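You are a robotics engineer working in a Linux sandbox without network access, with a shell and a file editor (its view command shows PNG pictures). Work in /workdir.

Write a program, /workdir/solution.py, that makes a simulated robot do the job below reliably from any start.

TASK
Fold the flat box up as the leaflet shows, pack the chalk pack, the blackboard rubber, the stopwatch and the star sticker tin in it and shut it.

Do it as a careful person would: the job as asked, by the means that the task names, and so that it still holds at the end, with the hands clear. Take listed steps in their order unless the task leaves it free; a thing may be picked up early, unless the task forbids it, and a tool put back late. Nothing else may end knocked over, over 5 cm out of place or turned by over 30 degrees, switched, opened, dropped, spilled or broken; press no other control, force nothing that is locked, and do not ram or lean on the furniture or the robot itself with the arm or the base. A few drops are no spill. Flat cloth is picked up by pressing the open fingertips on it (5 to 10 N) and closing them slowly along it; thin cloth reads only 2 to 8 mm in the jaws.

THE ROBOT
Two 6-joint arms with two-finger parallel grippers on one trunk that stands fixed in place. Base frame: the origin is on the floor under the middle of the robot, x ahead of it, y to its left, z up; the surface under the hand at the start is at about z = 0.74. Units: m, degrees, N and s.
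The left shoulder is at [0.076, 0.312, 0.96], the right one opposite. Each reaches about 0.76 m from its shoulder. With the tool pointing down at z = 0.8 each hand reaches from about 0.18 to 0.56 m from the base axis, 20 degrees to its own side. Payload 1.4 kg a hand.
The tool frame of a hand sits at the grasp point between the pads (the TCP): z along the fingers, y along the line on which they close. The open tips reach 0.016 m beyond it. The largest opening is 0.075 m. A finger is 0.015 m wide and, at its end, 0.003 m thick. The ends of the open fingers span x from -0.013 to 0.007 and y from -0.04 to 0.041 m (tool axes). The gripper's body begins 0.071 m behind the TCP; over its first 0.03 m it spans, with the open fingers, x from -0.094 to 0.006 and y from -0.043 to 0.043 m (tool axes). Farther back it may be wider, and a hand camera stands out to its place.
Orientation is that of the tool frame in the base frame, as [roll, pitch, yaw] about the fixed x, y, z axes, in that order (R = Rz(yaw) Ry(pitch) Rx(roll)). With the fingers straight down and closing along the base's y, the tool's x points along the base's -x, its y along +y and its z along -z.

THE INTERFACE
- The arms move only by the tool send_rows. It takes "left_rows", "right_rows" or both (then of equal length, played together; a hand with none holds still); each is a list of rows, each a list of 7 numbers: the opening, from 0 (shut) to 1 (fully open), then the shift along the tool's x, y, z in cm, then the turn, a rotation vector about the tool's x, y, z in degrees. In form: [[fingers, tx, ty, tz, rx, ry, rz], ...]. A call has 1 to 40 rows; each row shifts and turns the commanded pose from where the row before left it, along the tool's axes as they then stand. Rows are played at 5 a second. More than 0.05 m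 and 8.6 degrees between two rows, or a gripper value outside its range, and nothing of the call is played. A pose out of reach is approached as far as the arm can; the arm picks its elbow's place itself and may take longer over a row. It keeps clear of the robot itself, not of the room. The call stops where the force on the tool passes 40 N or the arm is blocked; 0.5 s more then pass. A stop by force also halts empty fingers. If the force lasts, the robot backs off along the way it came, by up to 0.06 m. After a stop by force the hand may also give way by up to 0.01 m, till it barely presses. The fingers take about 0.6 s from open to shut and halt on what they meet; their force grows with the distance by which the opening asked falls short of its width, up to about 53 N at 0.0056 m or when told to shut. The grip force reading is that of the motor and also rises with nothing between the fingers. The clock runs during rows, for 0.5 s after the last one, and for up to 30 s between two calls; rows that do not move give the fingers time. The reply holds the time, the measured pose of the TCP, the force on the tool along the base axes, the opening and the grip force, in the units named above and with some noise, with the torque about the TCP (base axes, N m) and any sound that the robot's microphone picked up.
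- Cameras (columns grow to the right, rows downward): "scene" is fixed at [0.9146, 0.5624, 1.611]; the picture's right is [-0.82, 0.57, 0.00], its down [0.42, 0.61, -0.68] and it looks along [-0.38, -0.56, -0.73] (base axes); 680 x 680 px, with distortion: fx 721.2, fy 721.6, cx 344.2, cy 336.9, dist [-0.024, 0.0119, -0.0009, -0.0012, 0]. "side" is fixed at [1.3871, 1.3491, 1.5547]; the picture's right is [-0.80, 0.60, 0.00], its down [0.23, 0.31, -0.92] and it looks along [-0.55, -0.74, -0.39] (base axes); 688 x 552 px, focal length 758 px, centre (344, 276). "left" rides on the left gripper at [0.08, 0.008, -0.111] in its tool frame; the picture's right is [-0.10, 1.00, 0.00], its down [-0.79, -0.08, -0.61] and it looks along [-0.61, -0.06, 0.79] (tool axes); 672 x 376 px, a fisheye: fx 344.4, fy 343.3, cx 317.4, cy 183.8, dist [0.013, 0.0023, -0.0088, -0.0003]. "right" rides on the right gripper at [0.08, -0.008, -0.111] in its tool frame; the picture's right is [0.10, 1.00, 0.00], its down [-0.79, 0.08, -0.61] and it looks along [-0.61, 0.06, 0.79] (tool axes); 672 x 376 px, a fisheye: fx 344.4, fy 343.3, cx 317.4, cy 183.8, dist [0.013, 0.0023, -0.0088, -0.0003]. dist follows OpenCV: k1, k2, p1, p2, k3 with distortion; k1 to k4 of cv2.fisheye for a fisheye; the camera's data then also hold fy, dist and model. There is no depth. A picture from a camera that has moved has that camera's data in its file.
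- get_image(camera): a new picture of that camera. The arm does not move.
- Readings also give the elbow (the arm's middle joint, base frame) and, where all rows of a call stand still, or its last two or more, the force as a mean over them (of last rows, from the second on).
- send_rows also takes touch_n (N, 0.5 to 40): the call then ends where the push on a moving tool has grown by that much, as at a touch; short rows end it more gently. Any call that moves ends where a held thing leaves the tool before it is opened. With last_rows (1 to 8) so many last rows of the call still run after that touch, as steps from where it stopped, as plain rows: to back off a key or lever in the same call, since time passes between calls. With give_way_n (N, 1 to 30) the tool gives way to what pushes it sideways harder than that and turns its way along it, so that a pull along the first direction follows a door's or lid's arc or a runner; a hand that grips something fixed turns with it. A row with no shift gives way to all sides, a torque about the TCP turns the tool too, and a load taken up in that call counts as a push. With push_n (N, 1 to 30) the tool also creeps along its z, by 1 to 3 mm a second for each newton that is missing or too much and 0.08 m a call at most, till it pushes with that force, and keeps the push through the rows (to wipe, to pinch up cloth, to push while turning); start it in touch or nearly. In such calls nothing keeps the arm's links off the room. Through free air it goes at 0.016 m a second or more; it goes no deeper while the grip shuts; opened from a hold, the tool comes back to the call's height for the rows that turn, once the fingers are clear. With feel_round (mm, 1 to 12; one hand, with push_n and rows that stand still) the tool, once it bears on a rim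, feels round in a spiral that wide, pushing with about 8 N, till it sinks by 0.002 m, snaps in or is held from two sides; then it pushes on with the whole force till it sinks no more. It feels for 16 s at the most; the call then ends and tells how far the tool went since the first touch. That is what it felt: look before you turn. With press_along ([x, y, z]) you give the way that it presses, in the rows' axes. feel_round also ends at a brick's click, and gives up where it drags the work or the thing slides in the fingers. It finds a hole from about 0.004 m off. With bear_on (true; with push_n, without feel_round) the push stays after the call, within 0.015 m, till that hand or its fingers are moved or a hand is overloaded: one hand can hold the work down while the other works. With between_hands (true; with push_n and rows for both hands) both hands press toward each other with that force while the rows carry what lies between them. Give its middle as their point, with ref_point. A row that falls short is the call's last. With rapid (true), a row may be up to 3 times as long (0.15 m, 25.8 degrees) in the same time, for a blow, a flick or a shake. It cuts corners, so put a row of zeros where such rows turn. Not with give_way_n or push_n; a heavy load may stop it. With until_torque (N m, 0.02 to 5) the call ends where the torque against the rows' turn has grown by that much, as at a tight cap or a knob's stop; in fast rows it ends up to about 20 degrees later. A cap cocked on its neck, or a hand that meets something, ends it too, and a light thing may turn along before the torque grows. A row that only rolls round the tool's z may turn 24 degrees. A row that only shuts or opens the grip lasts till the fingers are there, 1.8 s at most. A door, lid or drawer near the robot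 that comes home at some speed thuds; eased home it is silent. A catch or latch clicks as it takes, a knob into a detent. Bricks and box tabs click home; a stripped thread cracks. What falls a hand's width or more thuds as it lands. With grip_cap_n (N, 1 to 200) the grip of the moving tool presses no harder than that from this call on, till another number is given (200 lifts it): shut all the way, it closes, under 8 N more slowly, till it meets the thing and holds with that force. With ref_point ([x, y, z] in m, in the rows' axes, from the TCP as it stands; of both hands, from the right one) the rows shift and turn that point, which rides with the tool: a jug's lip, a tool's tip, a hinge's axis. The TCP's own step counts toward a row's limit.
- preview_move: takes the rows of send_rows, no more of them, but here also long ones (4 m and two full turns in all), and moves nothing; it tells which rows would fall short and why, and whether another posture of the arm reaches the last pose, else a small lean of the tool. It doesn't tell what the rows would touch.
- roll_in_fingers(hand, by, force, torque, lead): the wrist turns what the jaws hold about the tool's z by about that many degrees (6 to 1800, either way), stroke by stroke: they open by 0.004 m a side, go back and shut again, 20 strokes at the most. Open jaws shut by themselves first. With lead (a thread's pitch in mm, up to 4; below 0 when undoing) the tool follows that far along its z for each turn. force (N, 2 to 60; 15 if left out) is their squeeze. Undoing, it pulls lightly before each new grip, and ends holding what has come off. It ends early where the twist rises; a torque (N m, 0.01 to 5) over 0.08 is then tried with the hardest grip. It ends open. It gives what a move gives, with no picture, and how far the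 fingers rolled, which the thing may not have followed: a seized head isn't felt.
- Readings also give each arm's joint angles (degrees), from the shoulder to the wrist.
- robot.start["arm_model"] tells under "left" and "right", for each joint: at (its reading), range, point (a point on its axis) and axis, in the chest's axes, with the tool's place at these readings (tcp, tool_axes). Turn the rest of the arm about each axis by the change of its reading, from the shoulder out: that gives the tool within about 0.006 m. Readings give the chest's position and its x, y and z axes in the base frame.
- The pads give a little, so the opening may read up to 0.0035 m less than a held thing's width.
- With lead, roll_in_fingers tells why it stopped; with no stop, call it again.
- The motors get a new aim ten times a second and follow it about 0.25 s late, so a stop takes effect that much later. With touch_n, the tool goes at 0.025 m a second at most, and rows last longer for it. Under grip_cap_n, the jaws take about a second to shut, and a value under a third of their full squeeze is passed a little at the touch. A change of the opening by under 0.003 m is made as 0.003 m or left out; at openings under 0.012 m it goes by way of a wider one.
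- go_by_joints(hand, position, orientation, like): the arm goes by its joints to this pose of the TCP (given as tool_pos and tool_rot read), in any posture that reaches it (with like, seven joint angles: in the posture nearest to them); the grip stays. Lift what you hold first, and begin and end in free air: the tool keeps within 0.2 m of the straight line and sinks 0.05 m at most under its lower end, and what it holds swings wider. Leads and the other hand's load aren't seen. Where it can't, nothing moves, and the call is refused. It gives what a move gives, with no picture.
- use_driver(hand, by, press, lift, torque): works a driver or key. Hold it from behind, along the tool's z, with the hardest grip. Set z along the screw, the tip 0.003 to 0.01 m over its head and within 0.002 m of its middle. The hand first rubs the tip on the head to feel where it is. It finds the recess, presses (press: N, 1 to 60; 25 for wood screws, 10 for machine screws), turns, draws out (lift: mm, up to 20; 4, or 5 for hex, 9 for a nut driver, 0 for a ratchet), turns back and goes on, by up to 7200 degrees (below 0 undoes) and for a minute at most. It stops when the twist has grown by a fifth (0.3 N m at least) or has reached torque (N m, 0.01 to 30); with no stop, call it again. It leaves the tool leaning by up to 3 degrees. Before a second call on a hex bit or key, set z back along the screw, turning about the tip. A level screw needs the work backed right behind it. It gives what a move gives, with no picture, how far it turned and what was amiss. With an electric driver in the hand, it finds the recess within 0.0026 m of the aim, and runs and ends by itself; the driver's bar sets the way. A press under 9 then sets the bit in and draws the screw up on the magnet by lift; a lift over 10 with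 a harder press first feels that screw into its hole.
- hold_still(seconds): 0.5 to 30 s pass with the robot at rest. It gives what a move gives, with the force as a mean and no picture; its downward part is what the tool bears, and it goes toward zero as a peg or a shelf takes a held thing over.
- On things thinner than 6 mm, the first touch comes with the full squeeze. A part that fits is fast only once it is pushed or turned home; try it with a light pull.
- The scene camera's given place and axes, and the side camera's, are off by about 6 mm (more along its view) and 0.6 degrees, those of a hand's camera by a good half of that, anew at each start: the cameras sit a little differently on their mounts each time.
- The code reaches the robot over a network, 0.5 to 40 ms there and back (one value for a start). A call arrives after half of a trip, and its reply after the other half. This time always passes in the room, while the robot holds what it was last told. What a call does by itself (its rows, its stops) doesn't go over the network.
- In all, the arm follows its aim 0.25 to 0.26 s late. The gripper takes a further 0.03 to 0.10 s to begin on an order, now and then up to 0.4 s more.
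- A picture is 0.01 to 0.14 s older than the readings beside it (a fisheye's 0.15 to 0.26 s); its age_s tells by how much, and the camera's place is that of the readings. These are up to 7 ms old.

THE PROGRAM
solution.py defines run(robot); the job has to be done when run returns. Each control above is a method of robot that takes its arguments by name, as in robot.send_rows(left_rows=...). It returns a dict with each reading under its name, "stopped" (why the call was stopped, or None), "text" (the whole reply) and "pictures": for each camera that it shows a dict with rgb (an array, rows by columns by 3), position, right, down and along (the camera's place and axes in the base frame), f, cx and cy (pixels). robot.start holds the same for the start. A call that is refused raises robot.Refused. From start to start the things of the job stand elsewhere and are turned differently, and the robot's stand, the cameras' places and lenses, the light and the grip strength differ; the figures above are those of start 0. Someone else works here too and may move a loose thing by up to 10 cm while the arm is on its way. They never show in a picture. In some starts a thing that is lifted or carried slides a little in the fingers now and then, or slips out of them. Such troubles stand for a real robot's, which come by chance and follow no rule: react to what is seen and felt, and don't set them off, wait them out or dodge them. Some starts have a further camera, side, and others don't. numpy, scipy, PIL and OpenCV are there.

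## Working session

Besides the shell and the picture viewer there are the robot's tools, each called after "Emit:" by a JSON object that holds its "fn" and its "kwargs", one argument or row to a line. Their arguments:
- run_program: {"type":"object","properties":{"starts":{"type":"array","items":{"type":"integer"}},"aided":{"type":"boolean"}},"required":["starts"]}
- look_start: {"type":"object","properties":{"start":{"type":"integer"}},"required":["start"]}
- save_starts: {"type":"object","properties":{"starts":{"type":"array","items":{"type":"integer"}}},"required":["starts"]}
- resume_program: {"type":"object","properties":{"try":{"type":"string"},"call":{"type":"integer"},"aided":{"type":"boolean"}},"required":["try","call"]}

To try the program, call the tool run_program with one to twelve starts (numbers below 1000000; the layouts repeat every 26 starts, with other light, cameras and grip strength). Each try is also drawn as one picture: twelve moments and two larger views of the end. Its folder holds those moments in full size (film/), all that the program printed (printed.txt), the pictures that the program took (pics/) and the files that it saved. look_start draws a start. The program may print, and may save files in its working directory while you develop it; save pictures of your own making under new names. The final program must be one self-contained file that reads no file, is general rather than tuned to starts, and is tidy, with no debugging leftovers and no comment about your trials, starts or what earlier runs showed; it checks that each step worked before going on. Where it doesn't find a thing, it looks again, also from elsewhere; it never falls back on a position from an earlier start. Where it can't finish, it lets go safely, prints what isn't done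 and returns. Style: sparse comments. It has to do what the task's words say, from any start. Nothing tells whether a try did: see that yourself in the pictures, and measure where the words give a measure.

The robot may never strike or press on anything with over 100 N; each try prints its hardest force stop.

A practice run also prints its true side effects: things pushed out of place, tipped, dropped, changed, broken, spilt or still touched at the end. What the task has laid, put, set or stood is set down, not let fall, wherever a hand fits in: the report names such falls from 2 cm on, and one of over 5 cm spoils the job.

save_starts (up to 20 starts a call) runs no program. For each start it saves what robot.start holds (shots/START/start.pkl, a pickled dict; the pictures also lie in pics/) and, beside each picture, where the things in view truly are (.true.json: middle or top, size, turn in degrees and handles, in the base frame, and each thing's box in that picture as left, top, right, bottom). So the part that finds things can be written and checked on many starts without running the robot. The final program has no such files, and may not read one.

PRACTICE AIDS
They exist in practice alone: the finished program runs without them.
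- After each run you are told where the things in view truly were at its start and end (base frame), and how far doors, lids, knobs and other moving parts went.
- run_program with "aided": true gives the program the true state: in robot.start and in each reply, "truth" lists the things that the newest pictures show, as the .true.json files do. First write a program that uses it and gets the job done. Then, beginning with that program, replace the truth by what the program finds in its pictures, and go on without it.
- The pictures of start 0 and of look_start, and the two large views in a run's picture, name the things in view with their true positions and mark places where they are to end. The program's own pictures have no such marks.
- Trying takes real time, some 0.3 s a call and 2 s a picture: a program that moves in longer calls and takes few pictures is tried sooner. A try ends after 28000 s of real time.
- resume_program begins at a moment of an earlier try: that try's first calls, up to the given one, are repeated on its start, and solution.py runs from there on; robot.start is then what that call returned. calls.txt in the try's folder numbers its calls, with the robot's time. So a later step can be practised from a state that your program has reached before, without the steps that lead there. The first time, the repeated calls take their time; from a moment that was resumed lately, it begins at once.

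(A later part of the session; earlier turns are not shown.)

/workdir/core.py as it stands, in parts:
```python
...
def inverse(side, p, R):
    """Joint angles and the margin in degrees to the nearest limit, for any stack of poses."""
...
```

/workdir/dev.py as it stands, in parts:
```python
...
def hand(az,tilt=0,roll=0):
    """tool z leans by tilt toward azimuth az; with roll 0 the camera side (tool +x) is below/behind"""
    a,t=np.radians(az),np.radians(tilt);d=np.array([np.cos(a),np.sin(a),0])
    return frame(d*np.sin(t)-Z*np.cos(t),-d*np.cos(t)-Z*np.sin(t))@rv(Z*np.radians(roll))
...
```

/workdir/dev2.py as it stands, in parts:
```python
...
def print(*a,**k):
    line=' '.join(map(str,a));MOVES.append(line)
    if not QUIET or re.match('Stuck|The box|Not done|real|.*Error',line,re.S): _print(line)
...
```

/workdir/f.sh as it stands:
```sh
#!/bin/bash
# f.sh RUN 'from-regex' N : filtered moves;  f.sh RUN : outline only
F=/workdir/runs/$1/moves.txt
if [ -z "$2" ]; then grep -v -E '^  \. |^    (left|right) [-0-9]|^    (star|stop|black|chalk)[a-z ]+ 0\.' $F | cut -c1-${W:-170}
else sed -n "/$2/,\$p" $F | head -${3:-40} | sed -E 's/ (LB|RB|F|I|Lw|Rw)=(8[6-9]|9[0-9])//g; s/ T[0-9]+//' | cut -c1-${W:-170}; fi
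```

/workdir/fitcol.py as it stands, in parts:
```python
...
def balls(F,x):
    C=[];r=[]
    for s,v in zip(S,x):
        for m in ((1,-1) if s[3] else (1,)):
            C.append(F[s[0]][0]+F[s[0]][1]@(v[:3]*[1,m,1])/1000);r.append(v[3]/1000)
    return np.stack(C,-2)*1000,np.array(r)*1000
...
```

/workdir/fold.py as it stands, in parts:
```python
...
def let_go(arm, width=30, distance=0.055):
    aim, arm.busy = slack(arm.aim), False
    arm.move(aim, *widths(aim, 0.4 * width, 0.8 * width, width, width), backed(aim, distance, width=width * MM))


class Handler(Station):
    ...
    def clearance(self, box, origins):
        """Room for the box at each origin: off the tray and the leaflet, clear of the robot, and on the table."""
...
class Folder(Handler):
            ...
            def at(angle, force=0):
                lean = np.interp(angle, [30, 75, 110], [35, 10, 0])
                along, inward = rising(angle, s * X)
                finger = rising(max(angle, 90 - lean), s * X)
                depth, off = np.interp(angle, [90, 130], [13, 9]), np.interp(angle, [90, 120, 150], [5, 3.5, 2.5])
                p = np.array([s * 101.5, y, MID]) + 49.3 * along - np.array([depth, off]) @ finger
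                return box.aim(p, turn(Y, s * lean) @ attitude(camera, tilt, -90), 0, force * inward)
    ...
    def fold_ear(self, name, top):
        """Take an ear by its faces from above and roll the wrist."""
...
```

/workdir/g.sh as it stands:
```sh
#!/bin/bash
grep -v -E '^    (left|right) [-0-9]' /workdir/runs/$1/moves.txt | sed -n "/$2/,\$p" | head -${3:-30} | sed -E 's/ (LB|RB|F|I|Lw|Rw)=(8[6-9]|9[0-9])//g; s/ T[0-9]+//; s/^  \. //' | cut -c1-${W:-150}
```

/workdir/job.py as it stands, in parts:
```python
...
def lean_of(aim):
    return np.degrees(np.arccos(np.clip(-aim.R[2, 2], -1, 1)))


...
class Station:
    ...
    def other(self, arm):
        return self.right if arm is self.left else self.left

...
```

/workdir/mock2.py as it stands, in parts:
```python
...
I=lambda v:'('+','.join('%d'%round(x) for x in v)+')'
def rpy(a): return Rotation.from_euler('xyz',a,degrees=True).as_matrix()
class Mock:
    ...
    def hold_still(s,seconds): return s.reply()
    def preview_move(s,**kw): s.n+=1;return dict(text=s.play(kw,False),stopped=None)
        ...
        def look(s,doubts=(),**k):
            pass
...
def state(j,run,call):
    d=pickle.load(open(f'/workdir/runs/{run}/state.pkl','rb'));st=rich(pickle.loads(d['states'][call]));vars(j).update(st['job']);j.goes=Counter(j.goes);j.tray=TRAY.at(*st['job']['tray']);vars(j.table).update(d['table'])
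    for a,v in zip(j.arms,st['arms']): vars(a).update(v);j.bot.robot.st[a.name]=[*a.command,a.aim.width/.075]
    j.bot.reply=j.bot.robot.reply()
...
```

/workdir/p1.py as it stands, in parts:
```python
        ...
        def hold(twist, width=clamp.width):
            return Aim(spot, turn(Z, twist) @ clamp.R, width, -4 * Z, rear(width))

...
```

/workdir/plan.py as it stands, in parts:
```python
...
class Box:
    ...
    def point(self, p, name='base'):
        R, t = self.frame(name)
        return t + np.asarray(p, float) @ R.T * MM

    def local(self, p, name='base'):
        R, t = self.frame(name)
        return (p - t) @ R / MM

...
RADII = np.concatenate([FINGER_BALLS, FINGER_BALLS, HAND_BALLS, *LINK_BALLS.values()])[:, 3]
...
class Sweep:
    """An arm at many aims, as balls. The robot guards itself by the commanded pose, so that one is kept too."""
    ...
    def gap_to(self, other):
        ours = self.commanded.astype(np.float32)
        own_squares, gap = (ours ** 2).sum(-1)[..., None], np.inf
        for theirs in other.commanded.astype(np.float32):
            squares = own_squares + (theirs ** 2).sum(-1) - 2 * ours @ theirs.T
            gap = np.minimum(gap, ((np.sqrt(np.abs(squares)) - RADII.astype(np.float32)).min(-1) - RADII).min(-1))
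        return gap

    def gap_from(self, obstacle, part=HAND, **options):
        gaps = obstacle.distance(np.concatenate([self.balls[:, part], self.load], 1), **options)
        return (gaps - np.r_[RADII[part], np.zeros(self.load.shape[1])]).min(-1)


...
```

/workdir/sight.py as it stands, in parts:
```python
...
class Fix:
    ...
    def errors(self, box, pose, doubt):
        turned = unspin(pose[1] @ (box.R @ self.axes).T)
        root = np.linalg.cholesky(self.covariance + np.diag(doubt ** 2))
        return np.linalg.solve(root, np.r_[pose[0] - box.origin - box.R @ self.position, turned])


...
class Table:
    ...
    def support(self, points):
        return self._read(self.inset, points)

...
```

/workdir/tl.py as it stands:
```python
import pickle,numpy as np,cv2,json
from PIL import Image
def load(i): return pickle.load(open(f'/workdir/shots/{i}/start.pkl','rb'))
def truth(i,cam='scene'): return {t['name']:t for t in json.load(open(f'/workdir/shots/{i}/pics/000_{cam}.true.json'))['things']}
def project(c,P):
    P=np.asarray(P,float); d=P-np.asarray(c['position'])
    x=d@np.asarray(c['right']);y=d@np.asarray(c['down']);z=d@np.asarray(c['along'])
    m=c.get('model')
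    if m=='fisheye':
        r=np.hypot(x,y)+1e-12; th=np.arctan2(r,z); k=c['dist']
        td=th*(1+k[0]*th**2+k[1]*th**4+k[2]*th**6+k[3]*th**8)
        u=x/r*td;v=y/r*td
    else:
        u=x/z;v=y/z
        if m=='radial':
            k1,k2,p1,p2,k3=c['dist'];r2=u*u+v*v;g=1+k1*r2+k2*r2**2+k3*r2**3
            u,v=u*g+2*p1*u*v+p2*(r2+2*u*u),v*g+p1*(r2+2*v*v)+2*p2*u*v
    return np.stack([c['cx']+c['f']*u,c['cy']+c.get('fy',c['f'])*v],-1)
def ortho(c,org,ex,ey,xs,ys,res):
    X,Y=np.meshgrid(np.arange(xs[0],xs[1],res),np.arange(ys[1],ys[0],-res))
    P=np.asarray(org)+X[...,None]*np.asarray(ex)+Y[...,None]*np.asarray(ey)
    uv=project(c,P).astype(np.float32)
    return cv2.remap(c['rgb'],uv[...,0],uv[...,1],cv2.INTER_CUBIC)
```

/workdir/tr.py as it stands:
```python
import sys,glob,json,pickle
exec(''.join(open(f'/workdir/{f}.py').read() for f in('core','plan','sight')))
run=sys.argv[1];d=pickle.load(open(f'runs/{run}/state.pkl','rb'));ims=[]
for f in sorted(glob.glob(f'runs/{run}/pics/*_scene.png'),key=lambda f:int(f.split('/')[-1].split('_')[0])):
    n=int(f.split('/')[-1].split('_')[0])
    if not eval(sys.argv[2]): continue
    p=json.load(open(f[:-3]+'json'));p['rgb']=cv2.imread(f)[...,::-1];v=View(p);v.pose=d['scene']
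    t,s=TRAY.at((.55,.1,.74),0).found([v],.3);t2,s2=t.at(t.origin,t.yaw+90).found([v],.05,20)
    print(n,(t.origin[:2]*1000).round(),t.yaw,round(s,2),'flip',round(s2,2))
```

View /workdir/runs/090_start53/film.png

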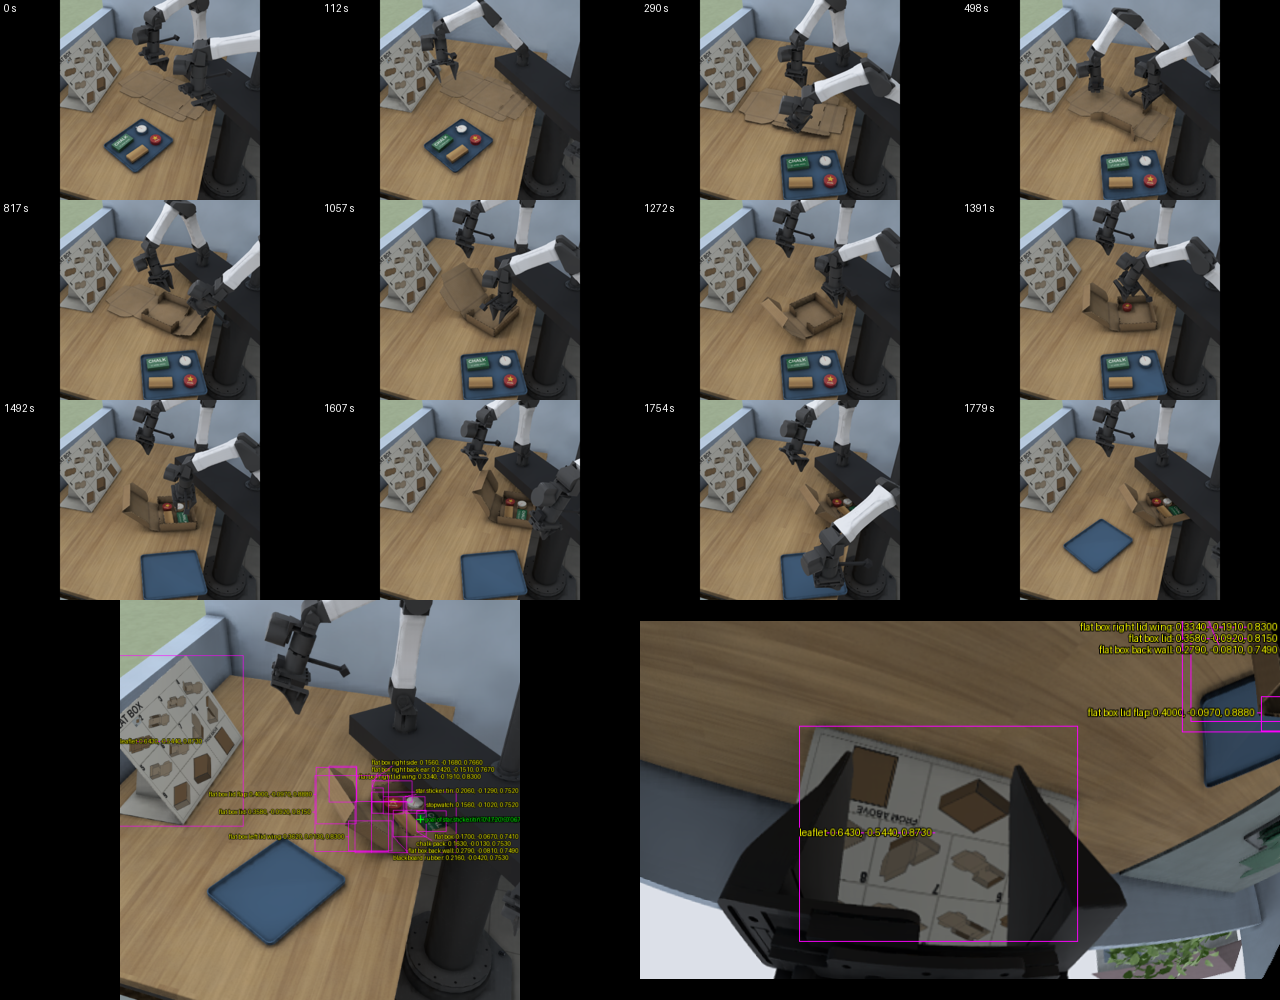

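```bash
cd /workdir && W=150 ./g.sh 090_start53 'creasing the tuck' 24 | sed -E 's/ \|l [^|]*\|/ |/' ; echo; ./f.sh 090_start58 | tail -12 | cut -c1-120; W=150 ./g.sh 090_start58 'creasing the tuck' 24 | sed -E 's/ \|l [^|]*\|/ |/'
```

```text
creasing the tuck at (369,-91,204)
#796 d(3,6)-1 |l (-51,-85,88) F(-1,5,0) w36
#798 d(3,6)-1 |r (80,163,194) F(-1,-1,-1) w40
#800 d(3,6)-1 |r (52,272,183) F(2,-2,0) w50
#804 d(3,6)-1 |l (-49,-82,25) F(-1,1,2) w36
#806 d(3,5)-1 |l (-48,-84,20) F(0,0,8) w9
#808 d(3,5)-1 lid=7 |r (44,237,152) F(0,3,2) w50
#810 d(3,5)-1 lid=8 tk=111 |r (44,231,150) F(-2,6,1) w50
#812 d(3,5)-1 lid=9 tk=81 |r (40,145,185) F(-5,5,1) w50
#814 d(3,5)-1 lid=11 tk=82 |r (39,146,183) F(-2,6,4) w40
#816 d(3,5)-1 lid=14 tk=84 |r (39,154,177) F(-1,8,8) w39
#818 d(3,5)-1 lid=35 tk=85 |r (38,164,163) F(7,5,9) w39
#820 d(3,5)-1 lid=57 tk=82 |r (38,176,148) F(3,3,7) w39
#821 d(2,4)-1 lid=62 tk=80 |l (-49,-85,20) F(-1,1,8) w9
#823 d(2,4)-1 lid=31 tk=79 |r (42,252,155) F(1,-2,-1) w70
#825 d(2,4)-1 lid=31 tk=79 |l (-51,-82,77) F(-1,0,-1) w30
#832 d(4,4)-1 B=20 lid=31 tk=79 |l (-184,-488,204) F(-5,0,2) w30
#834 d(4,4)-1 B=20 lid=31 tk=79 |r (82,164,194) F(-3,3,1) w70
  look v3 s0.81 (371,-90,-156) #835 t1176 d(4,4)-1 B=22/20 lid=29/31 tk=80/79
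#837 d(4,4)-1 |l (-49,-84,86) F(3,-7,0) w36
#839 d(4,4)-1 |r (173,293,195) F(-2,0,0) w70
#841 d(4,4)-1 |r (54,256,186) F(7,-5,-3) w50
#845 d(4,4)-1 |l (-49,-83,23) F(2,-1,2) w36
#847 d(4,5)-1 |l (-48,-84,21) F(-1,3,8) w9

  look v3 s0.79 (388,-121,-124) #731 t1016 d(-1,-7)+1
  look v3 s0.82 (386,-120,-126) #761 t1054 d(-1,-6)+1 B=43/0? lid=6/7
folding in the right wing at (386,-120,234)
  look v3 s0.84 (384,-120,-125) #791 t1109 d(-1,-6)+1 B=42/57? lid=6/6 Rw=78/76
folding in the tuck at (384,-120,235)
  look v3 s0.81 (365,-101,-154) #810 t1127 d(2,-6)+1
  look v4 s0.81 (366,-101,-153) #849 t1198 d(2,-6)+1 B=39/37 lid=5/7 tk=81/80
creasing the tuck at (366,-101,207)
    stopped in row 2 (right hand): the held thing left the tool; the commanded pose is now the measured one
Stuck at: the box is out of sight. Not done: folding its lid, packing it, shutting it.
    tray 17 -28 -53 6
real s 2020 cpu 259 ss lb:ddddd rfe:c! lfe:! lbe:c fw:c bw:c t:c ct:s
creasing the tuck at (366,-101,207)
#851 d(2,-6)+1 |r (80,150,203) F(-6,0,1) w75
#853 d(2,-6)+1 |l (-77,-84,89) F(3,-8,1) w36
#855 d(2,-6)+1 |r (51,265,198) F(2,-2,-1) w50
#859 d(2,-6)+1 |l (-75,-85,23) F(2,-3,2) w36
#861 d(2,-6)+1 |l (-74,-85,23) F(1,-4,8) w9
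#863 d(2,-6)+1 lid=7 tk=93 |r (43,229,163) F(-2,4,3) w50
#865 d(2,-6)+1 lid=7 |r (42,221,164) F(-5,6,1) w50
#867 d(2,-6)+1 lid=11 tk=108 |r (41,140,199) F(-4,4,3) w50
#869 d(2,-6)+1 lid=12 tk=121 |r (40,135,190) F(-5,4,2) w39
#871 d(2,-6)+1 lid=13 tk=134 |r (40,137,183) F(1,0,1) w29 STOP 2 (right hand): the held thing left the tool;
    stopped in row 2 (right hand): the held thing left the tool; the commanded pose is now the measured one
#873 d(2,-6)+1 lid=13 tk=134 |l (-75,-85,66) F(0,-2,-2) w21
#875 d(2,-6)+1 lid=13 tk=134 |l (-75,-86,117) F(-1,2,-2) w21
#882 d(4,-5)+1 B=56 lid=13 tk=134 |l (-163,-334,203) F(-1,1,0) w21
#884 d(14,108)-28 lid=7 tk=81 |r (175,280,204) F(-4,4,2) w29
#886 d(14,108)-28 B=37 lid=7 tk=80 |r (81,154,203) F(-3,1,2) w29
#889 d(14,108)-28 B=37 lid=7 tk=80 |r (175,279,204) F(0,-1,0) w29
#891 d(18,121)-42 B=32 lid=6 tk=80 Rw=69 |r (258,223,119) F(-2,-1,1) w75
#895 d(18,122)-42 lid=6 tk=80 Rw=69 |l (-4,12,162) F(2,-10,0) w75
#899 d(17,122)-42 B=32 lid=6 tk=80 Rw=69 |l (-165,-334,204) F(-2,2,1) w75
#901 d(17,122)-42 B=32 lid=6 tk=80 Rw=69 |r (177,279,203) F(2,-2,-2) w75
#903 d(17,122)-42 Rw=69 |r (53,-165,202) F(1,-1,-1) w75
#905 d(17,122)-42 B=32 |r (-42,118,137) F(-6,-1,0) w75
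```

```bash
cd /workdir
W=150 ./f.sh 090_start61 | sed -n '1,40p'
```

```text
survey (355,-249,226) #84 t138 d(-15,5)+1
    tray 20 79 -8 -13
lifting the blank at (355,-249,226)
  look v3 s0.88 (388,-153,-131) #142 t202 d(-13,4)+1
  look v3 s0.88 (399,-144,-131) #170 t240 d(-15,4)+1 Ls=20/21 Rs=43/46
folding up the right side at (399,-144,229)
  look v3 s0.87 (399,-144,-131) #211 t314 d(-15,4)+2 Rs=87/88 RF=-13/-14 RB=-13/-14
folding up the left side at (399,-144,229)
  look v3 s0.72 (394,-146,-130) #247 t382 d(-14,4)+1 Ls=94/96 LF=-44/-44 LB=-45/-44
folding in the right front ear at (394,-146,230)
  look v2 s0.85 (392,-121,-151) #264 t406 d(-16,0)+1
  look v3 s0.83 (393,-123,-151) #297 t477 d(-15,0)+1 RF=88/82
folding in the left front ear at (393,-123,209)
  look v3 s0.86 (393,-125,-151) #324 t512 d(-16,-3)+1 LF=54/55 RF=88/82
    stopped in row 29 (right hand): the arm was blocked (hand on the other arm); the commanded pose is now the measured one
    left hand : row 1, 2, 3, 4, 5, 6, 7, 8, 9, 10, 11, 12, 13, 14, 15, 16, 17, 18, 19, 20, 21, 22, 23, 24, 25, 26, 27, 28, 29, 30, 31, 32, 33, 34 (row
    left hand : row 1, 2, 3, 4, 5, 6, 7, 8, 9, 10, 11, 12, 13, 14, 15, 16, 17, 18, 19, 20, 21, 22, 23, 24, 25, 26, 27, 28, 29, 30, 31, 32, 33, 34 (row
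    left hand : row 1, 2, 3, 4, 5, 6, 7, 8, 9, 10, 11, 12, 13, 14, 15, 16, 17, 18, 19, 20, 21, 22, 23, 24, 25, 26, 27, 28, 29, 30, 31, 32, 33, 34 (row
    left hand : row 1, 2, 3, 4, 5, 6, 7, 8, 9, 10, 11, 12, 13, 14, 15, 16, 17, 18, 19, 20, 21, 22, 23, 24, 25, 26, 27, 28, 29, 30, 31, 32, 33, 34 (row
    left hand : row 1, 2, 3, 4, 5, 6, 7, 8, 9, 10, 11, 12, 13, 14, 15, 16, 17, 18, 19, 20, 21, 22, 23, 24, 25, 26, 27, 28, 29, 30, 31, 32, 33, 34 (row
    left hand : row 1, 2, 3, 4, 5, 6, 7, 8, 9, 10, 11, 12, 13, 14, 15, 16, 17, 18, 19, 20, 21, 22, 23, 24, 25, 26, 27, 28, 29, 30, 31, 32, 33, 34, 35,
    left hand : row 1, 2, 3, 4, 5, 6, 7, 8, 9, 10, 11, 12, 13, 14, 15, 16, 17, 18, 19, 20, 21, 22, 23, 24, 25, 26, 27, 28, 29, 30, 31, 32, 33, 34 (row
    left hand : row 1, 2, 3, 4, 5, 6, 7, 8, 9, 10, 11, 12, 13, 14, 15, 16, 17, 18, 19, 20, 21, 22, 23, 24, 25, 26, 27, 28, 29, 30, 31, 32, 33, 34 (row
  look v3 s0.85 (413,-81,-114) #385 t579 d(-11,8)+1 LF=54/55 RF=88/108
    left hand : row 1, 2, 3, 4, 5, 6, 7, 8, 9, 10, 11, 12, 13, 14, 15, 16, 17, 18, 19, 20, 21, 22, 23, 24, 25, 26, 27, 28, 29, 30, 31, 32, 33, 34 (row
    left hand : row 1, 2, 3, 4, 5, 6, 7, 8, 9, 10, 11, 12, 13, 14, 15, 16, 17, 18, 19, 20, 21, 22, 23, 24, 25, 26, 27, 28, 29, 30, 31, 32, 33, 34, 35,
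    left hand : row 1, 2, 3, 4, 5, 6, 7, 8, 9, 10, 11, 12, 13, 14, 15, 16, 17, 18, 19, 20, 21, 22, 23, 24, 25, 26, 27, 28, 29, 30, 31, 32, 33, 34, 35,
    left hand : row 1, 2, 3, 4, 5, 6, 7, 8, 9, 10, 11, 12, 13, 14, 15, 16, 17, 18, 19, 20, 21, 22, 23, 24, 25, 26, 27, 28, 29, 30, 31, 32, 33, 34, 35,
    no free way for the arms
  look v3 s0.88 (413,-83,-114) #403 t597 d(-13,8)+1 RF=88/107
    left hand : row 1 (row 1: joint 6 at its end (1 is at the shoulder) [('(64,41,115,-1,101,-121)', -6, 146)] ['(64,41,113,0,101,-121)', '(5,0,112,45
    left hand : row 1 (row 1: joint 6 at its end (1 is at the shoulder) [('(64,41,115,-1,101,-121)', -6, 146)] ['(64,41,113,0,101,-121)', '(5,0,112,45
    left hand : row 1 (row 1: joint 6 at its end (1 is at the shoulder) [('(64,41,115,-1,101,-121)', -6, 146)] ['(64,41,113,0,101,-121)', '(5,0,112,45
    left hand : row 1 (row 1: joint 6 at its end (1 is at the shoulder) [('(64,41,115,-1,101,-121)', -6, 146)] ['(64,41,113,0,101,-121)', '(5,0,112,45
    no free way for the arms
  look v3 s0.88 (413,-83,-114) #417 t606 d(-13,8)+1 RF=88/107
    left hand : row 1 (row 1: joint 6 at its end (1 is at the shoulder) [('(64,41,115,-1,101,-121)', -6, 147)] ['(64,41,113,0,101,-121)', '(5,0,112,45
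    left hand : row 1 (row 1: joint 6 at its end (1 is at the shoulder) [('(64,41,115,-1,101,-121)', -6, 147)] ['(64,41,113,0,101,-121)', '(5,0,112,45
    left hand : row 1 (row 1: joint 6 at its end (1 is at the shoulder) [('(64,41,115,-1,101,-121)', -6, 147)] ['(64,41,113,0,101,-121)', '(5,0,112,45
    left hand : row 1 (row 1: joint 6 at its end (1 is at the shoulder) [('(64,41,115,-1,101,-121)', -6, 147)] ['(64,41,113,0,101,-121)', '(5,0,112,45
```

```bash
cd /workdir && W=150 ./f.sh 090_start62 | tail -18;  W=150 ./g.sh 090_start62 '^The box is' 30
```

```text
  look v3 s0.75 (352,-93,-113) #1007 t1473 d(0,-8)+0
shutting the lid at (352,-93,247)
  look v3 s0.60 (341,-90,-119) #1064 t1542 d(3,-7)-0 B=91/90 lid=91/92 tk=100/103? Lw=88/88 Rw=87/88
The box is folded, packed and shut.
    tray 33 -50 -55 102
    the tray is not to be had this way
    tray 57 -50 -55 282
    the tray is not to be had this way
    tray 33 -50 -55 462
    the tray is not to be had this way
    tray 57 -50 -55 642
    the tray is not to be had this way
    tray 33 -50 -55 822
    the tray is not to be had this way
    tray 57 -50 -55 1002
    the tray is not to be had this way
Not done: putting the tray back.
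real s 2317 cpu 268 s lb:d rfe:c! lfe:! bw:c t:c lw:c sst:c sl:ssssss
The box is folded, packed and shut.
#1066 d(3,-7)-0 tk=103 |l (-169,-46,146) F(1,0,-1) w13
#1068 d(3,-7)-0 tk=103 |l (-169,-46,165) F(2,0,-3) w13
#1070 d(3,-7)-0 |r (75,2,159) F(1,0,-3) w64
#1072 d(3,-7)-0 |r (77,1,179) F(0,0,-2) w64
#1074 d(3,-7)-0 tk=103 |l (-329,-156,203) F(0,5,2) w13
#1076 d(3,-7)-0 |r (297,151,202) F(1,-3,-3) w64
    tray 33 -50 -55 102
#1079 d(3,-7)-0 |l (-302,-112,61) F(0,-4,2) w26
    the tray is not to be had this way
#1084 d(3,-7)-0 |l (-302,-115,92) F(0,1,-2) w38
#1086 d(3,-7)-0 |l (-302,-115,121) F(-1,0,-2) w38
#1088 d(3,-7)-0 |l (-330,-158,204) F(-1,5,2) w38
#1090 d(3,-7)-0 |r (298,152,204) F(0,0,-1) w64
    tray 57 -50 -55 282
#1093 d(3,-7)-0 |l (-342,-132,61) F(4,-6,1) w26
    the tray is not to be had this way
#1098 d(3,-7)-0 |l (-344,-136,94) F(1,-1,-2) w38
#1100 d(3,-7)-0 |l (-344,-135,122) F(0,0,-2) w38
#1102 d(3,-7)-0 |l (-330,-158,206) F(-2,2,2) w38
#1104 d(3,-7)-0 |r (298,153,204) F(-1,1,0) w64
    tray 33 -50 -55 462
#1107 d(3,-7)-0 |l (-304,-113,59) F(1,-3,1) w26
    the tray is not to be had this way
#1112 d(3,-7)-0 |l (-305,-115,90) F(0,1,-3) w38
#1114 d(3,-7)-0 |l (-305,-116,119) F(0,0,-3) w38
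#1116 d(3,-7)-0 |l (-330,-156,205) F(-1,5,2) w38
#1118 d(3,-7)-0 |r (298,153,205) F(0,1,-1) w64
    tray 57 -50 -55 642
#1121 d(3,-7)-0 |l (-340,-133,60) F(0,-1,1) w26
```

```bash
cd /workdir && sed -n '/LF=54\/55 RF=88\/82/,$p' runs/090_start61/moves.txt | head -34 | sed -E 's/row ([0-9]+, )+/row ../; s/^  \. //' | cut -c1-210; python - <<'E'
import pickle
s=pickle.load(open('/workdir/shots/9/start.pkl','rb'))
m=s['arm_model']['left'];print([(j.get('range')) for j in (m['joints'] if isinstance(m,dict) and 'joints' in m else m)] if 1 else m)
E
```

```text
  look v3 s0.86 (393,-125,-151) #324 t512 d(-16,-3)+1 LF=54/55 RF=88/82
    right 20 -6 1
    right 20 6 3
    right 20 -8 3
    right 20 -6 1
    right 20 -8 1
    right 20 -5 4
#326 d(-16,-3)+1 RF=82 |l (79,-159,203) F(0,3,1) w30
#328 d(-16,-3)+1 RF=82 |l (6,-123,74) F(0,0,3) w0
#330 d(-16,-3)+1 RF=82 |r (-89,-113,202) F(14,1,-6) w68
#332 d(-16,-3)+1 RF=82 |r (-63,-111,84) F(-3,-1,0) w68
#336 d(-16,-3)+1 RF=82 |l (0,-120,5)e(0,-5,2) F(1,0,9) w0
#338 d(-16,-3)+1 RF=82 |l (0,-121,4) F(1,1,8) w0
#340 d(-16,-3)+1 RF=82 |l (0,-121,5) F(0,2,8) w0 |r (-66,-111,33) F(4,0,1) w68
#342 d(-14,-2)+0 RF=82 |l (0,-120,5) F(-1,2,7) w0 |r (-64,-111,29) F(1,1,1) w2
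#344 d(-50,-47)+34 tilt2 RF=134 |l (52,-55,11)e(52,64,6) F(-1,-3,1) w0 |r (-35,-152,37)e(38,-101,5) F(-1,-3,2) w2 STOP 29 (right hand): the arm was blocked (hand on
    stopped in row 29 (right hand): the arm was blocked (hand on the other arm); the commanded pose is now the measured one
#346 d(-52,-49)+35 tilt2 Rs=81 RF=147 |l (53,-54,13)e(-7,21,-38) F(-1,-1,1) w13 |r (-35,-153,36) F(-1,-2,1) w2
#348 d(-53,-29)+38 Rs=81 LF=55 RF=109 |r (-35,-148,78) F(0,1,-2) w14
#350 d(-53,-29)+38 Rs=81 LF=55 RF=109 |r (-35,-147,115) F(2,0,-2) w14
#357 d(-53,-29)+38 Rs=81 LF=55 RF=108 |r (156,262,201) F(-4,5,2) w14
#360 d(-53,-29)+38 Rs=81 LF=55 RF=108 |l (53,-66,24) F(0,-1,1) w13
    left hand : row ..34 (row 1: joint 6 at its end (1 is at the shoulder) [('(64,41,113,0,101,-121)', -5, 179)] ['(64,41,113,0,101,-121)', '(-25,0,112,45,88,2)']
#363 d(-53,-29)+38 Rs=81 LF=55 RF=108 |l (53,-66,24) F(-1,-1,0) w13
    left hand : row ..34 (row 1: joint 6 at its end (1 is at the shoulder) [('(64,41,113,0,101,-121)', -5, 179)] ['(64,41,113,0,101,-121)', '(-25,0,112,45,88,2)']
#365 d(-53,-29)+38 Rs=81 LF=55 RF=108 |r (72,131,201) F(-2,1,1) w14
#368 d(-53,-29)+38 Rs=81 LF=55 RF=108 |l (53,-66,24) F(0,-2,1) w13
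    left hand : row ..34 (row 1: joint 6 at its end (1 is at the shoulder) [('(64,41,113,0,101,-121)', -5, 142)] ['(64,41,113,0,101,-121)', '(5,0,112,45,88,2)']
#370 d(-53,-29)+38 Rs=81 LF=55 RF=108 |r (71,131,201) F(-2,1,2) w14
#373 d(-53,-29)+38 Rs=81 LF=55 RF=108 |l (53,-66,24) F(0,-1,1) w13
    left hand : row ..34 (row 1: joint 6 at its end (1 is at the shoulder) [('(64,41,113,0,101,-121)', -5, 142)] ['(64,41,113,0,101,-121)', '(5,0,112,45,88,2)']
#376 d(-53,-29)+38 Rs=81 LF=55 RF=108 |l (53,-66,23) F(-1,-2,1) w13
    left hand : row ..34 (row 1: joint 6 at its end (1 is at the shoulder) [('(64,41,113,0,101,-121)', -5, 142)] ['(64,41,113,0,101,-121)', '(5,0,112,45,88,2)']
#379 d(-53,-29)+38 Rs=81 LF=55 RF=108 |l (53,-66,23) F(0,-1,1) w13Traceback (most recent call last):
  File "<stdin>", line 3, in <module>
AttributeError: 'str' object has no attribute 'get'
```

```bash
cd /workdir && sed -n '/^class Table/,$p' sight.py
```

```text
class Table:
    """The top as the pictures show it. What lies beyond its far part, the leaflet above all, counts as tall."""

    CELL, CORNER = 0.005, np.array([0, -0.9])

    def __init__(self, views, box, tray):
        grid = table_grid(self.CORNER, (220, 360), self.CELL)
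        votes = np.zeros(grid.shape[:2])
        for view in views:
            red = view.soft[..., 0]
            wood = red > 1.35 * view.soft[..., 2]
            top = wood & (red > 0.62 * np.percentile(red * wood, 90)) | is_blue(view.soft)
            vote = (2.0 * top - (~top & (view.soft.max(2) > 90))).astype(np.float32)
            votes += np.nan_to_num(sample(vote, view.project(grid))) * (unit(view.pose[0] - grid)[..., 2] > 0.4)
        blank = (np.abs(box.local(grid)[..., :2] - [0, 73]) < [160, 275]).all(-1)
        labels = ndimage.label(ndimage.binary_opening((votes > 0) | blank | (tray.distance(grid) < 0.015), iterations=3))[0]
        top = ndimage.binary_fill_holes(labels == np.bincount(labels.ravel(), minlength=2)[1:].argmax() + 1)
        bare = ndimage.binary_opening(top & ~blank, iterations=2) | (np.linalg.norm(grid - box.origin, axis=-1) < 0.08)
        hull = cv2.convexHull(np.argwhere(bare)[:, ::-1].astype(np.int32))
        hull = cv2.fillConvexPoly(np.zeros(top.shape, np.uint8), hull, 1)
        self.inset = (ndimage.distance_transform_edt(hull) - ndimage.distance_transform_edt(1 - hull)) * self.CELL
        self.right_end = grid[top][:, 1].min()
        far = (np.hypot(grid[..., 0], grid[..., 1]) > 0.62) & (grid[..., 0] > 0.5 + 0.2 * grid[..., 1])
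        self.clearance = ndimage.distance_transform_edt(top | ~far) * self.CELL

    def _read(self, chart, points):
        cells = (points[..., :2] - self.CORNER).reshape(-1, 2).T / self.CELL
        return ndimage.map_coordinates(chart, cells, order=1, mode='nearest').reshape(points.shape[:-1])

    def support(self, points):
        return self._read(self.inset, points)

    def distance(self, points):
        clearance = self._read(self.clearance, points)
        return clearance + 0.25 * (points[..., 2] - TABLE) * np.minimum(clearance / 0.02, 1)


class Thing:
    """An upright block or disc, known by its colour. `origin` is the middle of its underside.

    `patch` is the coloured part: its share of the width, and the height at which it begins.
    """

    def __init__(self, size, colour, is_round=False, patch=(1, 0)):
        self.size, self.colour, self.is_round, self.patch = np.array(size, float), colour, is_round, patch
        self.origin, self.yaw = TABLE * Z, 0

    def at(self, origin, yaw):
        thing = copy.copy(self)
        thing.origin, thing.yaw = np.array(origin, float), yaw
        return thing

    def point(self, p):
        return self.origin + np.asarray(p, float) @ turn(Z, self.yaw).T * MM

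    def outline(self, share=1, bottom=0):
        ring = np.array([heading(a)[:2] for a in range(0, 360, 15)])
        if not self.is_round:
            ring /= np.abs(ring).max(1, keepdims=True)
        return self.point([(*(share * self.size[:2] / 2 * spot), z) for spot in ring for z in (bottom, self.size[2])])

    def distance(self, points):
        p = np.abs((points - self.origin) @ turn(Z, self.yaw) / MM - Z * self.size[2] / 2)
        if self.is_round:
            p = np.stack([np.hypot(p[..., 0], p[..., 1]), 0 * p[..., 0], p[..., 2]], -1)
        return np.linalg.norm(np.maximum(p - self.size / 2, 0), axis=-1) * MM

    def fitted(self, views, radius, yaws, cell):
        """Where its silhouette best covers its colour, and how well: up to 1, for each view that shows it whole."""
        n, half = round(radius / cell), round((np.hypot(*self.size[:2]) / 2 + 40) * MM / cell)
        height = self.origin[2] + self.size[2] * MM
        grid = table_grid(self.origin[:2] - (n + half) * cell, (2 * (n + half) + 1,) * 2, cell, height)
        charts = [np.nan_to_num(sample(self.colour(view).astype(np.float32), view.project(grid))) for view in views]
        best = -np.inf, self
        for yaw in yaws:
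            points, total = self.at(self.origin, self.yaw + yaw).outline(*self.patch), 0
            for view, chart in zip(views, charts):
                eye = view.pose[0]
                shadow = eye + (points - eye) * ((eye[2] - height) / (eye[2] - points[:, 2:]))
                hull = cv2.convexHull(np.rint(16 * ((shadow - self.origin)[:, 1::-1] / cell + half)).astype(np.int32))
                shape = cv2.fillConvexPoly(np.zeros((2 * half + 1,) * 2, np.float32), hull, 1, shift=4)
                rim = shape - cv2.GaussianBlur(shape, (0, 0), 0.008 / cell)
                total = total + cv2.matchTemplate(chart, rim / np.abs(rim).sum(), cv2.TM_CCORR)
            if total.max() > best[0]:
                shift = (np.array(np.unravel_index(total.argmax(), total.shape)) - n) * cell
                best = total.max(), self.at(self.origin + [*shift, 0], self.yaw + yaw)
        return best

    def found(self, views, radius, turns=90):
        """The thing at its place within `radius` of here, and how sure that is."""
        thing = self.fitted(views, radius, [0] if self.is_round else range(-turns, turns, 5), 0.004)[1]
        score, thing = thing.fitted(views, 0.012, [0] if self.is_round else np.arange(-4, 4.1, 1), 0.001)
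        return thing, score


TRAY = Thing((240, 210, 12), lambda view: 1.0 * is_blue(view.soft) - view.warm)
```

```bash
cd /workdir && export OMP_NUM_THREADS=1 OPENBLAS_NUM_THREADS=1; python - <<'E'
import pickle
s=pickle.load(open('/workdir/shots/9/start.pkl','rb'))
m=s['arm_model']['left'];print({k:(v.get('range') if isinstance(v,dict) else '..') for k,v in m.items()} if isinstance(m,dict) else m)
if isinstance(m,dict) and isinstance(m.get('joints'),dict): print({k:v['range'] for k,v in m['joints'].items()})
E
python tr.py 090_start62 'n>1090 and n<1140'; grep -E '^(344|34[5-9]|35[0-9]|36[0-3]) ' runs/090_start61/calls.txt | tr '\n' ';'
```

```text
{'at': '..', 'range': '..', 'point': '..', 'axis': '..', 'slides': '..', 'tcp': '..', 'tool_axes': '..'}
1101 [517. 210.] -57.0 0.19 flip 0.17
1118 [517. 229.] 31.0 0.35 flip 0.29
1121 [502. 240.] -60.0 0.28 flip 0.28
1132 [517. 229.] 31.0 0.35 flip 0.29
1135 [517. 229.] 31.0 0.35 flip 0.29
344 544.6 s send_rows;345 544.6 s preview_move;346 546.8 s send_rows;347 546.8 s preview_move;348 549.1 s send_rows;349 549.1 s preview_move;350 550.1 s send_rows;351 550.1 s get_image;352 551.1 s hold_still;353 551.1 s get_image;354 552.1 s hold_still;355 552.1 s get_image;356 554.6 s preview_move;357 558.1 s send_rows;358 558.1 s preview_move;359 558.1 s preview_move;360 558.8 s send_rows;361 559.9 s preview_move;362 559.9 s preview_move;363 560.6 s send_rows;
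```

View /workdir/runs/090_start61/film.png

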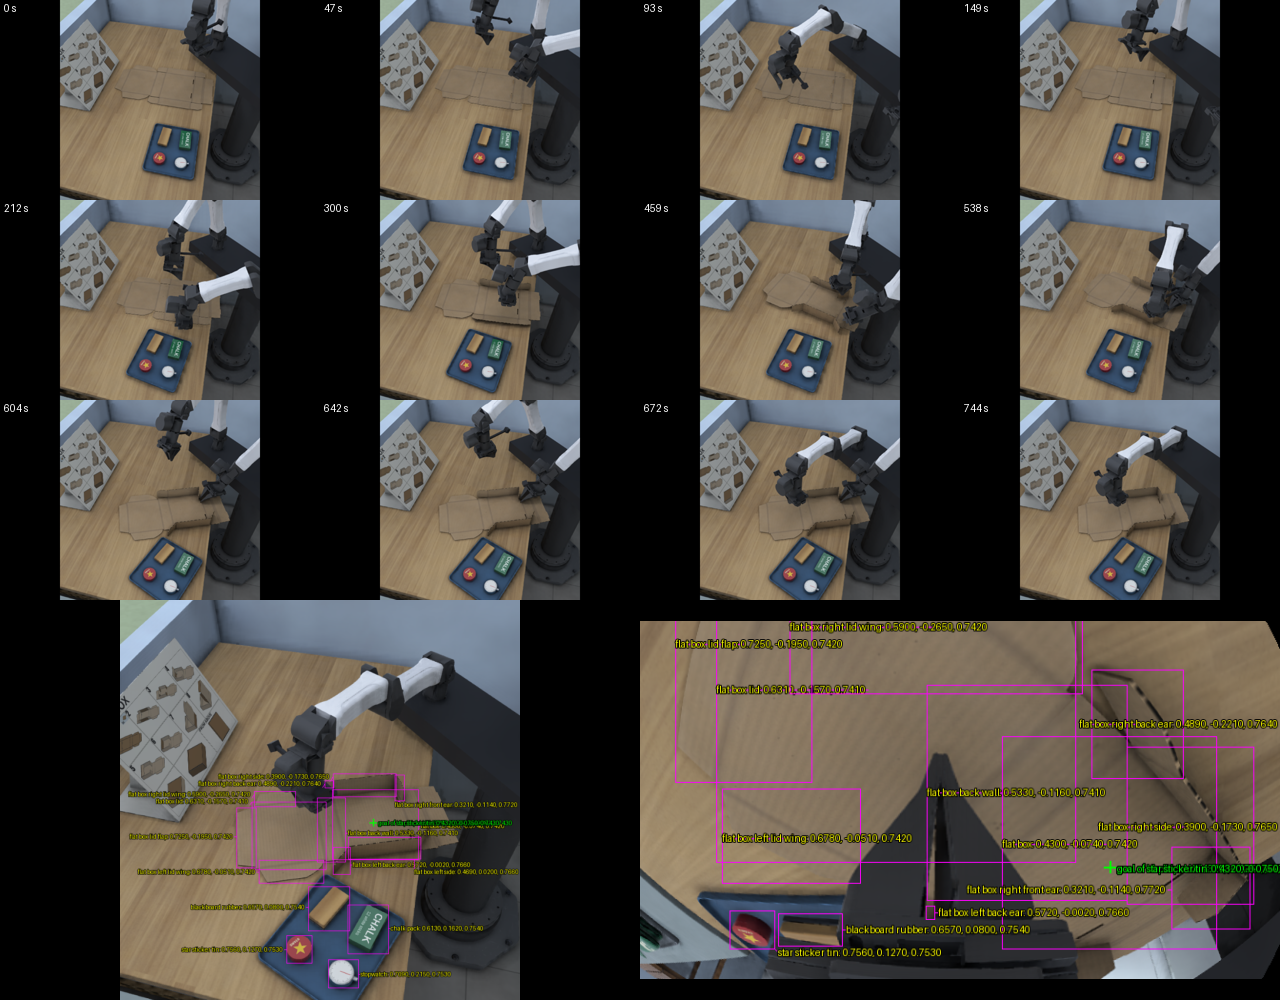

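```bash
cd /workdir && python - <<'E'
import pickle
s=pickle.load(open('/workdir/shots/9/start.pkl','rb'))
print(s['arm_model']['left']['range'])
E
cat > solution.py <<'E'
import numpy as np
def run(robot):
    r=robot.hold_still(seconds=.5)
    print({k:v for k,v in r.items() if 'joint' in k or 'left_tool' in k})
    for rz in(0,2,-2,8,-8):
        print(rz,robot.preview_move(left_rows=[[.2,0,0,0,0,0,rz]]*3)['text'][:330])
    print('up',robot.preview_move(left_rows=[[.2,0,0,-1,0,0,0]]*3)['text'][:330])
E
```

```text
[[-148.0, 173.0], [-88.0, 118.0], [0.0, 0.0], [2.0, 175.0], [-88.0, 88.0], [2.0, 178.0], [-118.0, 118.0]]
```

Emit:
{"fn": "resume_program", "kwargs": {
  "try": "090_start61",
  "call": 357
}}

```text
start 61: the program ran to its end; ended at 559 s after 7 calls; force stops 0; side effects: desk tray was pushed out of place; desk box right front ear is still touched; picture: runs/091_start61/film.png
truly, at the start (base frame, m): flat box middle [0.369, -0.242, 0.741], turned -133.0 degrees; chalk pack middle [0.542, 0.071, 0.754], turned 49.0 degrees; flat box inside top [0.371, -0.243, 0.743], turned -133.0 degrees; blackboard rubber middle [0.611, 0.008, 0.754], turned 42.0 degrees; stopwatch middle [0.62, 0.154, 0.753], turned 56.0 degrees; star sticker tin middle [0.687, 0.087, 0.753], turned 31.0 degrees; flat box front wall middle [0.288, -0.166, 0.741], turned to -0.0 degrees (shut 90.0, open 0.0); flat box wall top middle [0.267, -0.147, 0.741], turned to -0.0 degrees (shut 90.0, open 0.0); flat box inner wall middle [0.247, -0.129, 0.741], turned to -0.0 degrees (shut 90.0, open 0.0); flat box right front ear middle [0.201, -0.258, 0.741], turned to -0.0 degrees (shut 90.0, open 0.0); flat box left front ear middle [0.372, -0.073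, 0.741], turned to -0.0 degrees (shut 90.0, open 0.0); flat box right side middle [0.284, -0.335, 0.741], turned to 0.0 degrees (shut 90.0, open 0.0); flat box left side middle [0.455, -0.149, 0.741], turned to 0.0 degrees (shut 90.0, open 0.0); flat box back wall middle [0.451, -0.317, 0.741], turned to -0.0 degrees (shut 90.0, open 0.0); flat box right back ear middle [0.365, -0.409, 0.741], turned to 0.0 degrees (shut 90.0, open 0.0); flat box left back ear middle [0.536, -0.224, 0.741], turned to 0.0 degrees (shut 90.0, open 0.0)
truly, at the end (base frame, m): flat box middle [0.425, -0.074, 0.742], turned -113.0 degrees; chalk pack middle [0.613, 0.162, 0.754], turned 29.0 degrees; flat box inside top [0.426, -0.075, 0.743], turned -113.0 degrees; blackboard rubber middle [0.657, 0.08, 0.754], turned 21.0 degrees; stopwatch middle [0.709, 0.215, 0.753], turned 37.0 degrees; star sticker tin middle [0.756, 0.127, 0.753], turned 11.0 degrees; flat box right front ear middle [0.326, -0.118, 0.77], turned to 108.4 degrees (shut 90.0, open 0.0); flat box front wall middle [0.322, -0.031, 0.742], turned to -0.3 degrees (shut 90.0, open 0.0); flat box wall top middle [0.296, -0.021, 0.742], turned to 1.2 degrees (shut 90.0, open 0.0); flat box inner wall middle [0.271, -0.01, 0.742], turned to 0.3 degrees (shut 90.0, open 0.0); flat box right side middle [0.384, -0.171, 0.766], turned to 81.4 degrees (shut 90.0, open 0.0); flat box left front ear middle [0.362, 0.036, 0.767], turned to 54.9 degrees (shut 90.0, open 0.0); flat box left side middle [0.464, 0.02, 0.766], turned to 89.2 degrees (shut 90.0, open 0.0); flat box back wall middle [0.527, -0.117, 0.742], turned to 0.1 degrees (shut 90.0, open 0.0); flat box right back ear middle [0.483, -0.22, 0.765], turned to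 -14.4 degrees (shut 90.0, open 0.0); flat box left back ear middle [0.567, -0.003, 0.766], turned to -42.2 degrees (shut 90.0, open 0.0)
truly, parts that move: flat box front wall turns from 90 (shut) to 0 (open) degrees: -0 at the start, -1 to 2.1 on the way, -0.3 at the end; flat box wall top turns from 90 (shut) to 0 (open) degrees: -0 at the start, -0 to 1.2 on the way, 1.2 at the end; flat box inner wall turns from 90 (shut) to 0 (open) degrees: -0 at the start, -0 to 0.3 on the way, 0.3 at the end; flat box right front ear turns from 90 (shut) to 0 (open) degrees: -0 at the start, -30.1 to 147.2 on the way, 108.4 at the end; flat box left front ear turns from 90 (shut) to 0 (open) degrees: -0 at the start, -77.5 to 109.6 on the way, 54.9 at the end; flat box right side turns from 90 (shut) to 0 (open) degrees: 0 at the start, 0 to 147.2 on the way, 81.4 at the end; flat box left side turns from 90 (shut) to 0 (open) degrees: 0 at the start, 0 to 160.5 on the way, 89.2 at the end; flat box back wall turns from 90 (shut) to 0 (open) degrees: -0 at the start, -1.5 to 13.7 on the way, 0.1 at the end
{'left_tool_pos': [0.3252, -0.0921, 0.7631], 'left_tool_rot': [163.4, -21.3, 1.7], 'left_joint angles': [64.6, 41.4, 0.0, 113.0, 1.4, 101.8, -119.3], 'right_joint angles': [-22.1, 8.6, 0.0, 103.5, 44.0, 86.2, -0.2]}
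0 every row is in reach
2 every row is in reach
-2 every row is in reach
8 left hand would fall short: row 1, 2, 3 (row 1: joint 6 at its end (1 is at the shoulder); short by 0.0 m and 8.0 degrees; no clear posture reaches the last pose from here)
-8 every row is in reach
up left hand would fall short: row 1, 2, 3 (row 1: joint 6 at its end (1 is at the shoulder); short by 0.01 m and 0.0 degrees; no clear posture reaches the last pose from here; it does with the tool turned by [14.0, 0.0, 5.0] degrees about the base axes)
```

```bash
cd /workdir && export OMP_NUM_THREADS=1 OPENBLAS_NUM_THREADS=1
cat > t9.py <<'E'
print(np.degrees(inverse(1,np.array([0.3252, -0.0921, 0.7631]),rpy([163.4, -21.3, 1.7]))[0]).round(1))
state(j,'090_start61',324)
print([np.degrees(a.errors[:6]).round(1) for a in j.arms])
tw=j.teamwork
def tw2(o,f,*a):
    r=tw(o,f,*a);room,arm,(at,start,end),hold=r
    S=Sweep(arm,[at(a) for a in np.linspace(start,end,18)]);H=Sweep(j.other(arm),[hold])
    print(room,start,end,I(j.box.local(hold.p)),lean_of(hold),'J',I(np.degrees(inverse(1,hold.tcp,hold.R)[0])),'own',H.room,[H.gap_from(t) for t in j.around])
    print('cmd',I(1000*S.gap_to(H)));S.commanded,H.commanded=S.balls,H.balls;print('true',I(1000*S.gap_to(H)))
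    d=np.linalg.norm(S.balls[:,:,None]-H.balls[0],axis=-1)-RADII[:,None]-RADII;print(np.unravel_index(d.argmin(),d.shape))
    return r
j.teamwork=tw2
next(j.fold_ear('left front ear',140))
print([round(1000*j.table.support(j.box.point((x,y,0)))) for x in(-65,0,65) for y in(-165,-115)],j.clearance(j.box,j.box.origin[None]))
E
python mock2.py "$(cat t9.py)" 9 | cut -c1-200
```

```text
9: [5c 0e 1s]
[  64.6   41.4  113.1    1.4  101.8 -119.4]
[array([ 2.4,  0. ,  0.5, -0.7,  3.1,  3.2]), array([-0.3, -1. ,  1.3,  2.1,  2.2, -2.2])]
-0.005915487345092656 53.542648045081705 140 (0,-115,3) 29.999999999999993 J (65,42,117,8,117,-118) own [-0.00591549] [array([0.3539395]), array([0.19024083])]
cmd (18,20,19,16,16,15,16,19,18,17,16,15,15,15,15,16,17,19)
true (1,-6,-13,-18,-20,-16,-10,-3,4,12,19,26,30,30,31,31,33,34)
(np.int64(4), np.int64(32), np.int64(31))
[3, 51, -20, 30, -40, 12] [0.0153568]
```

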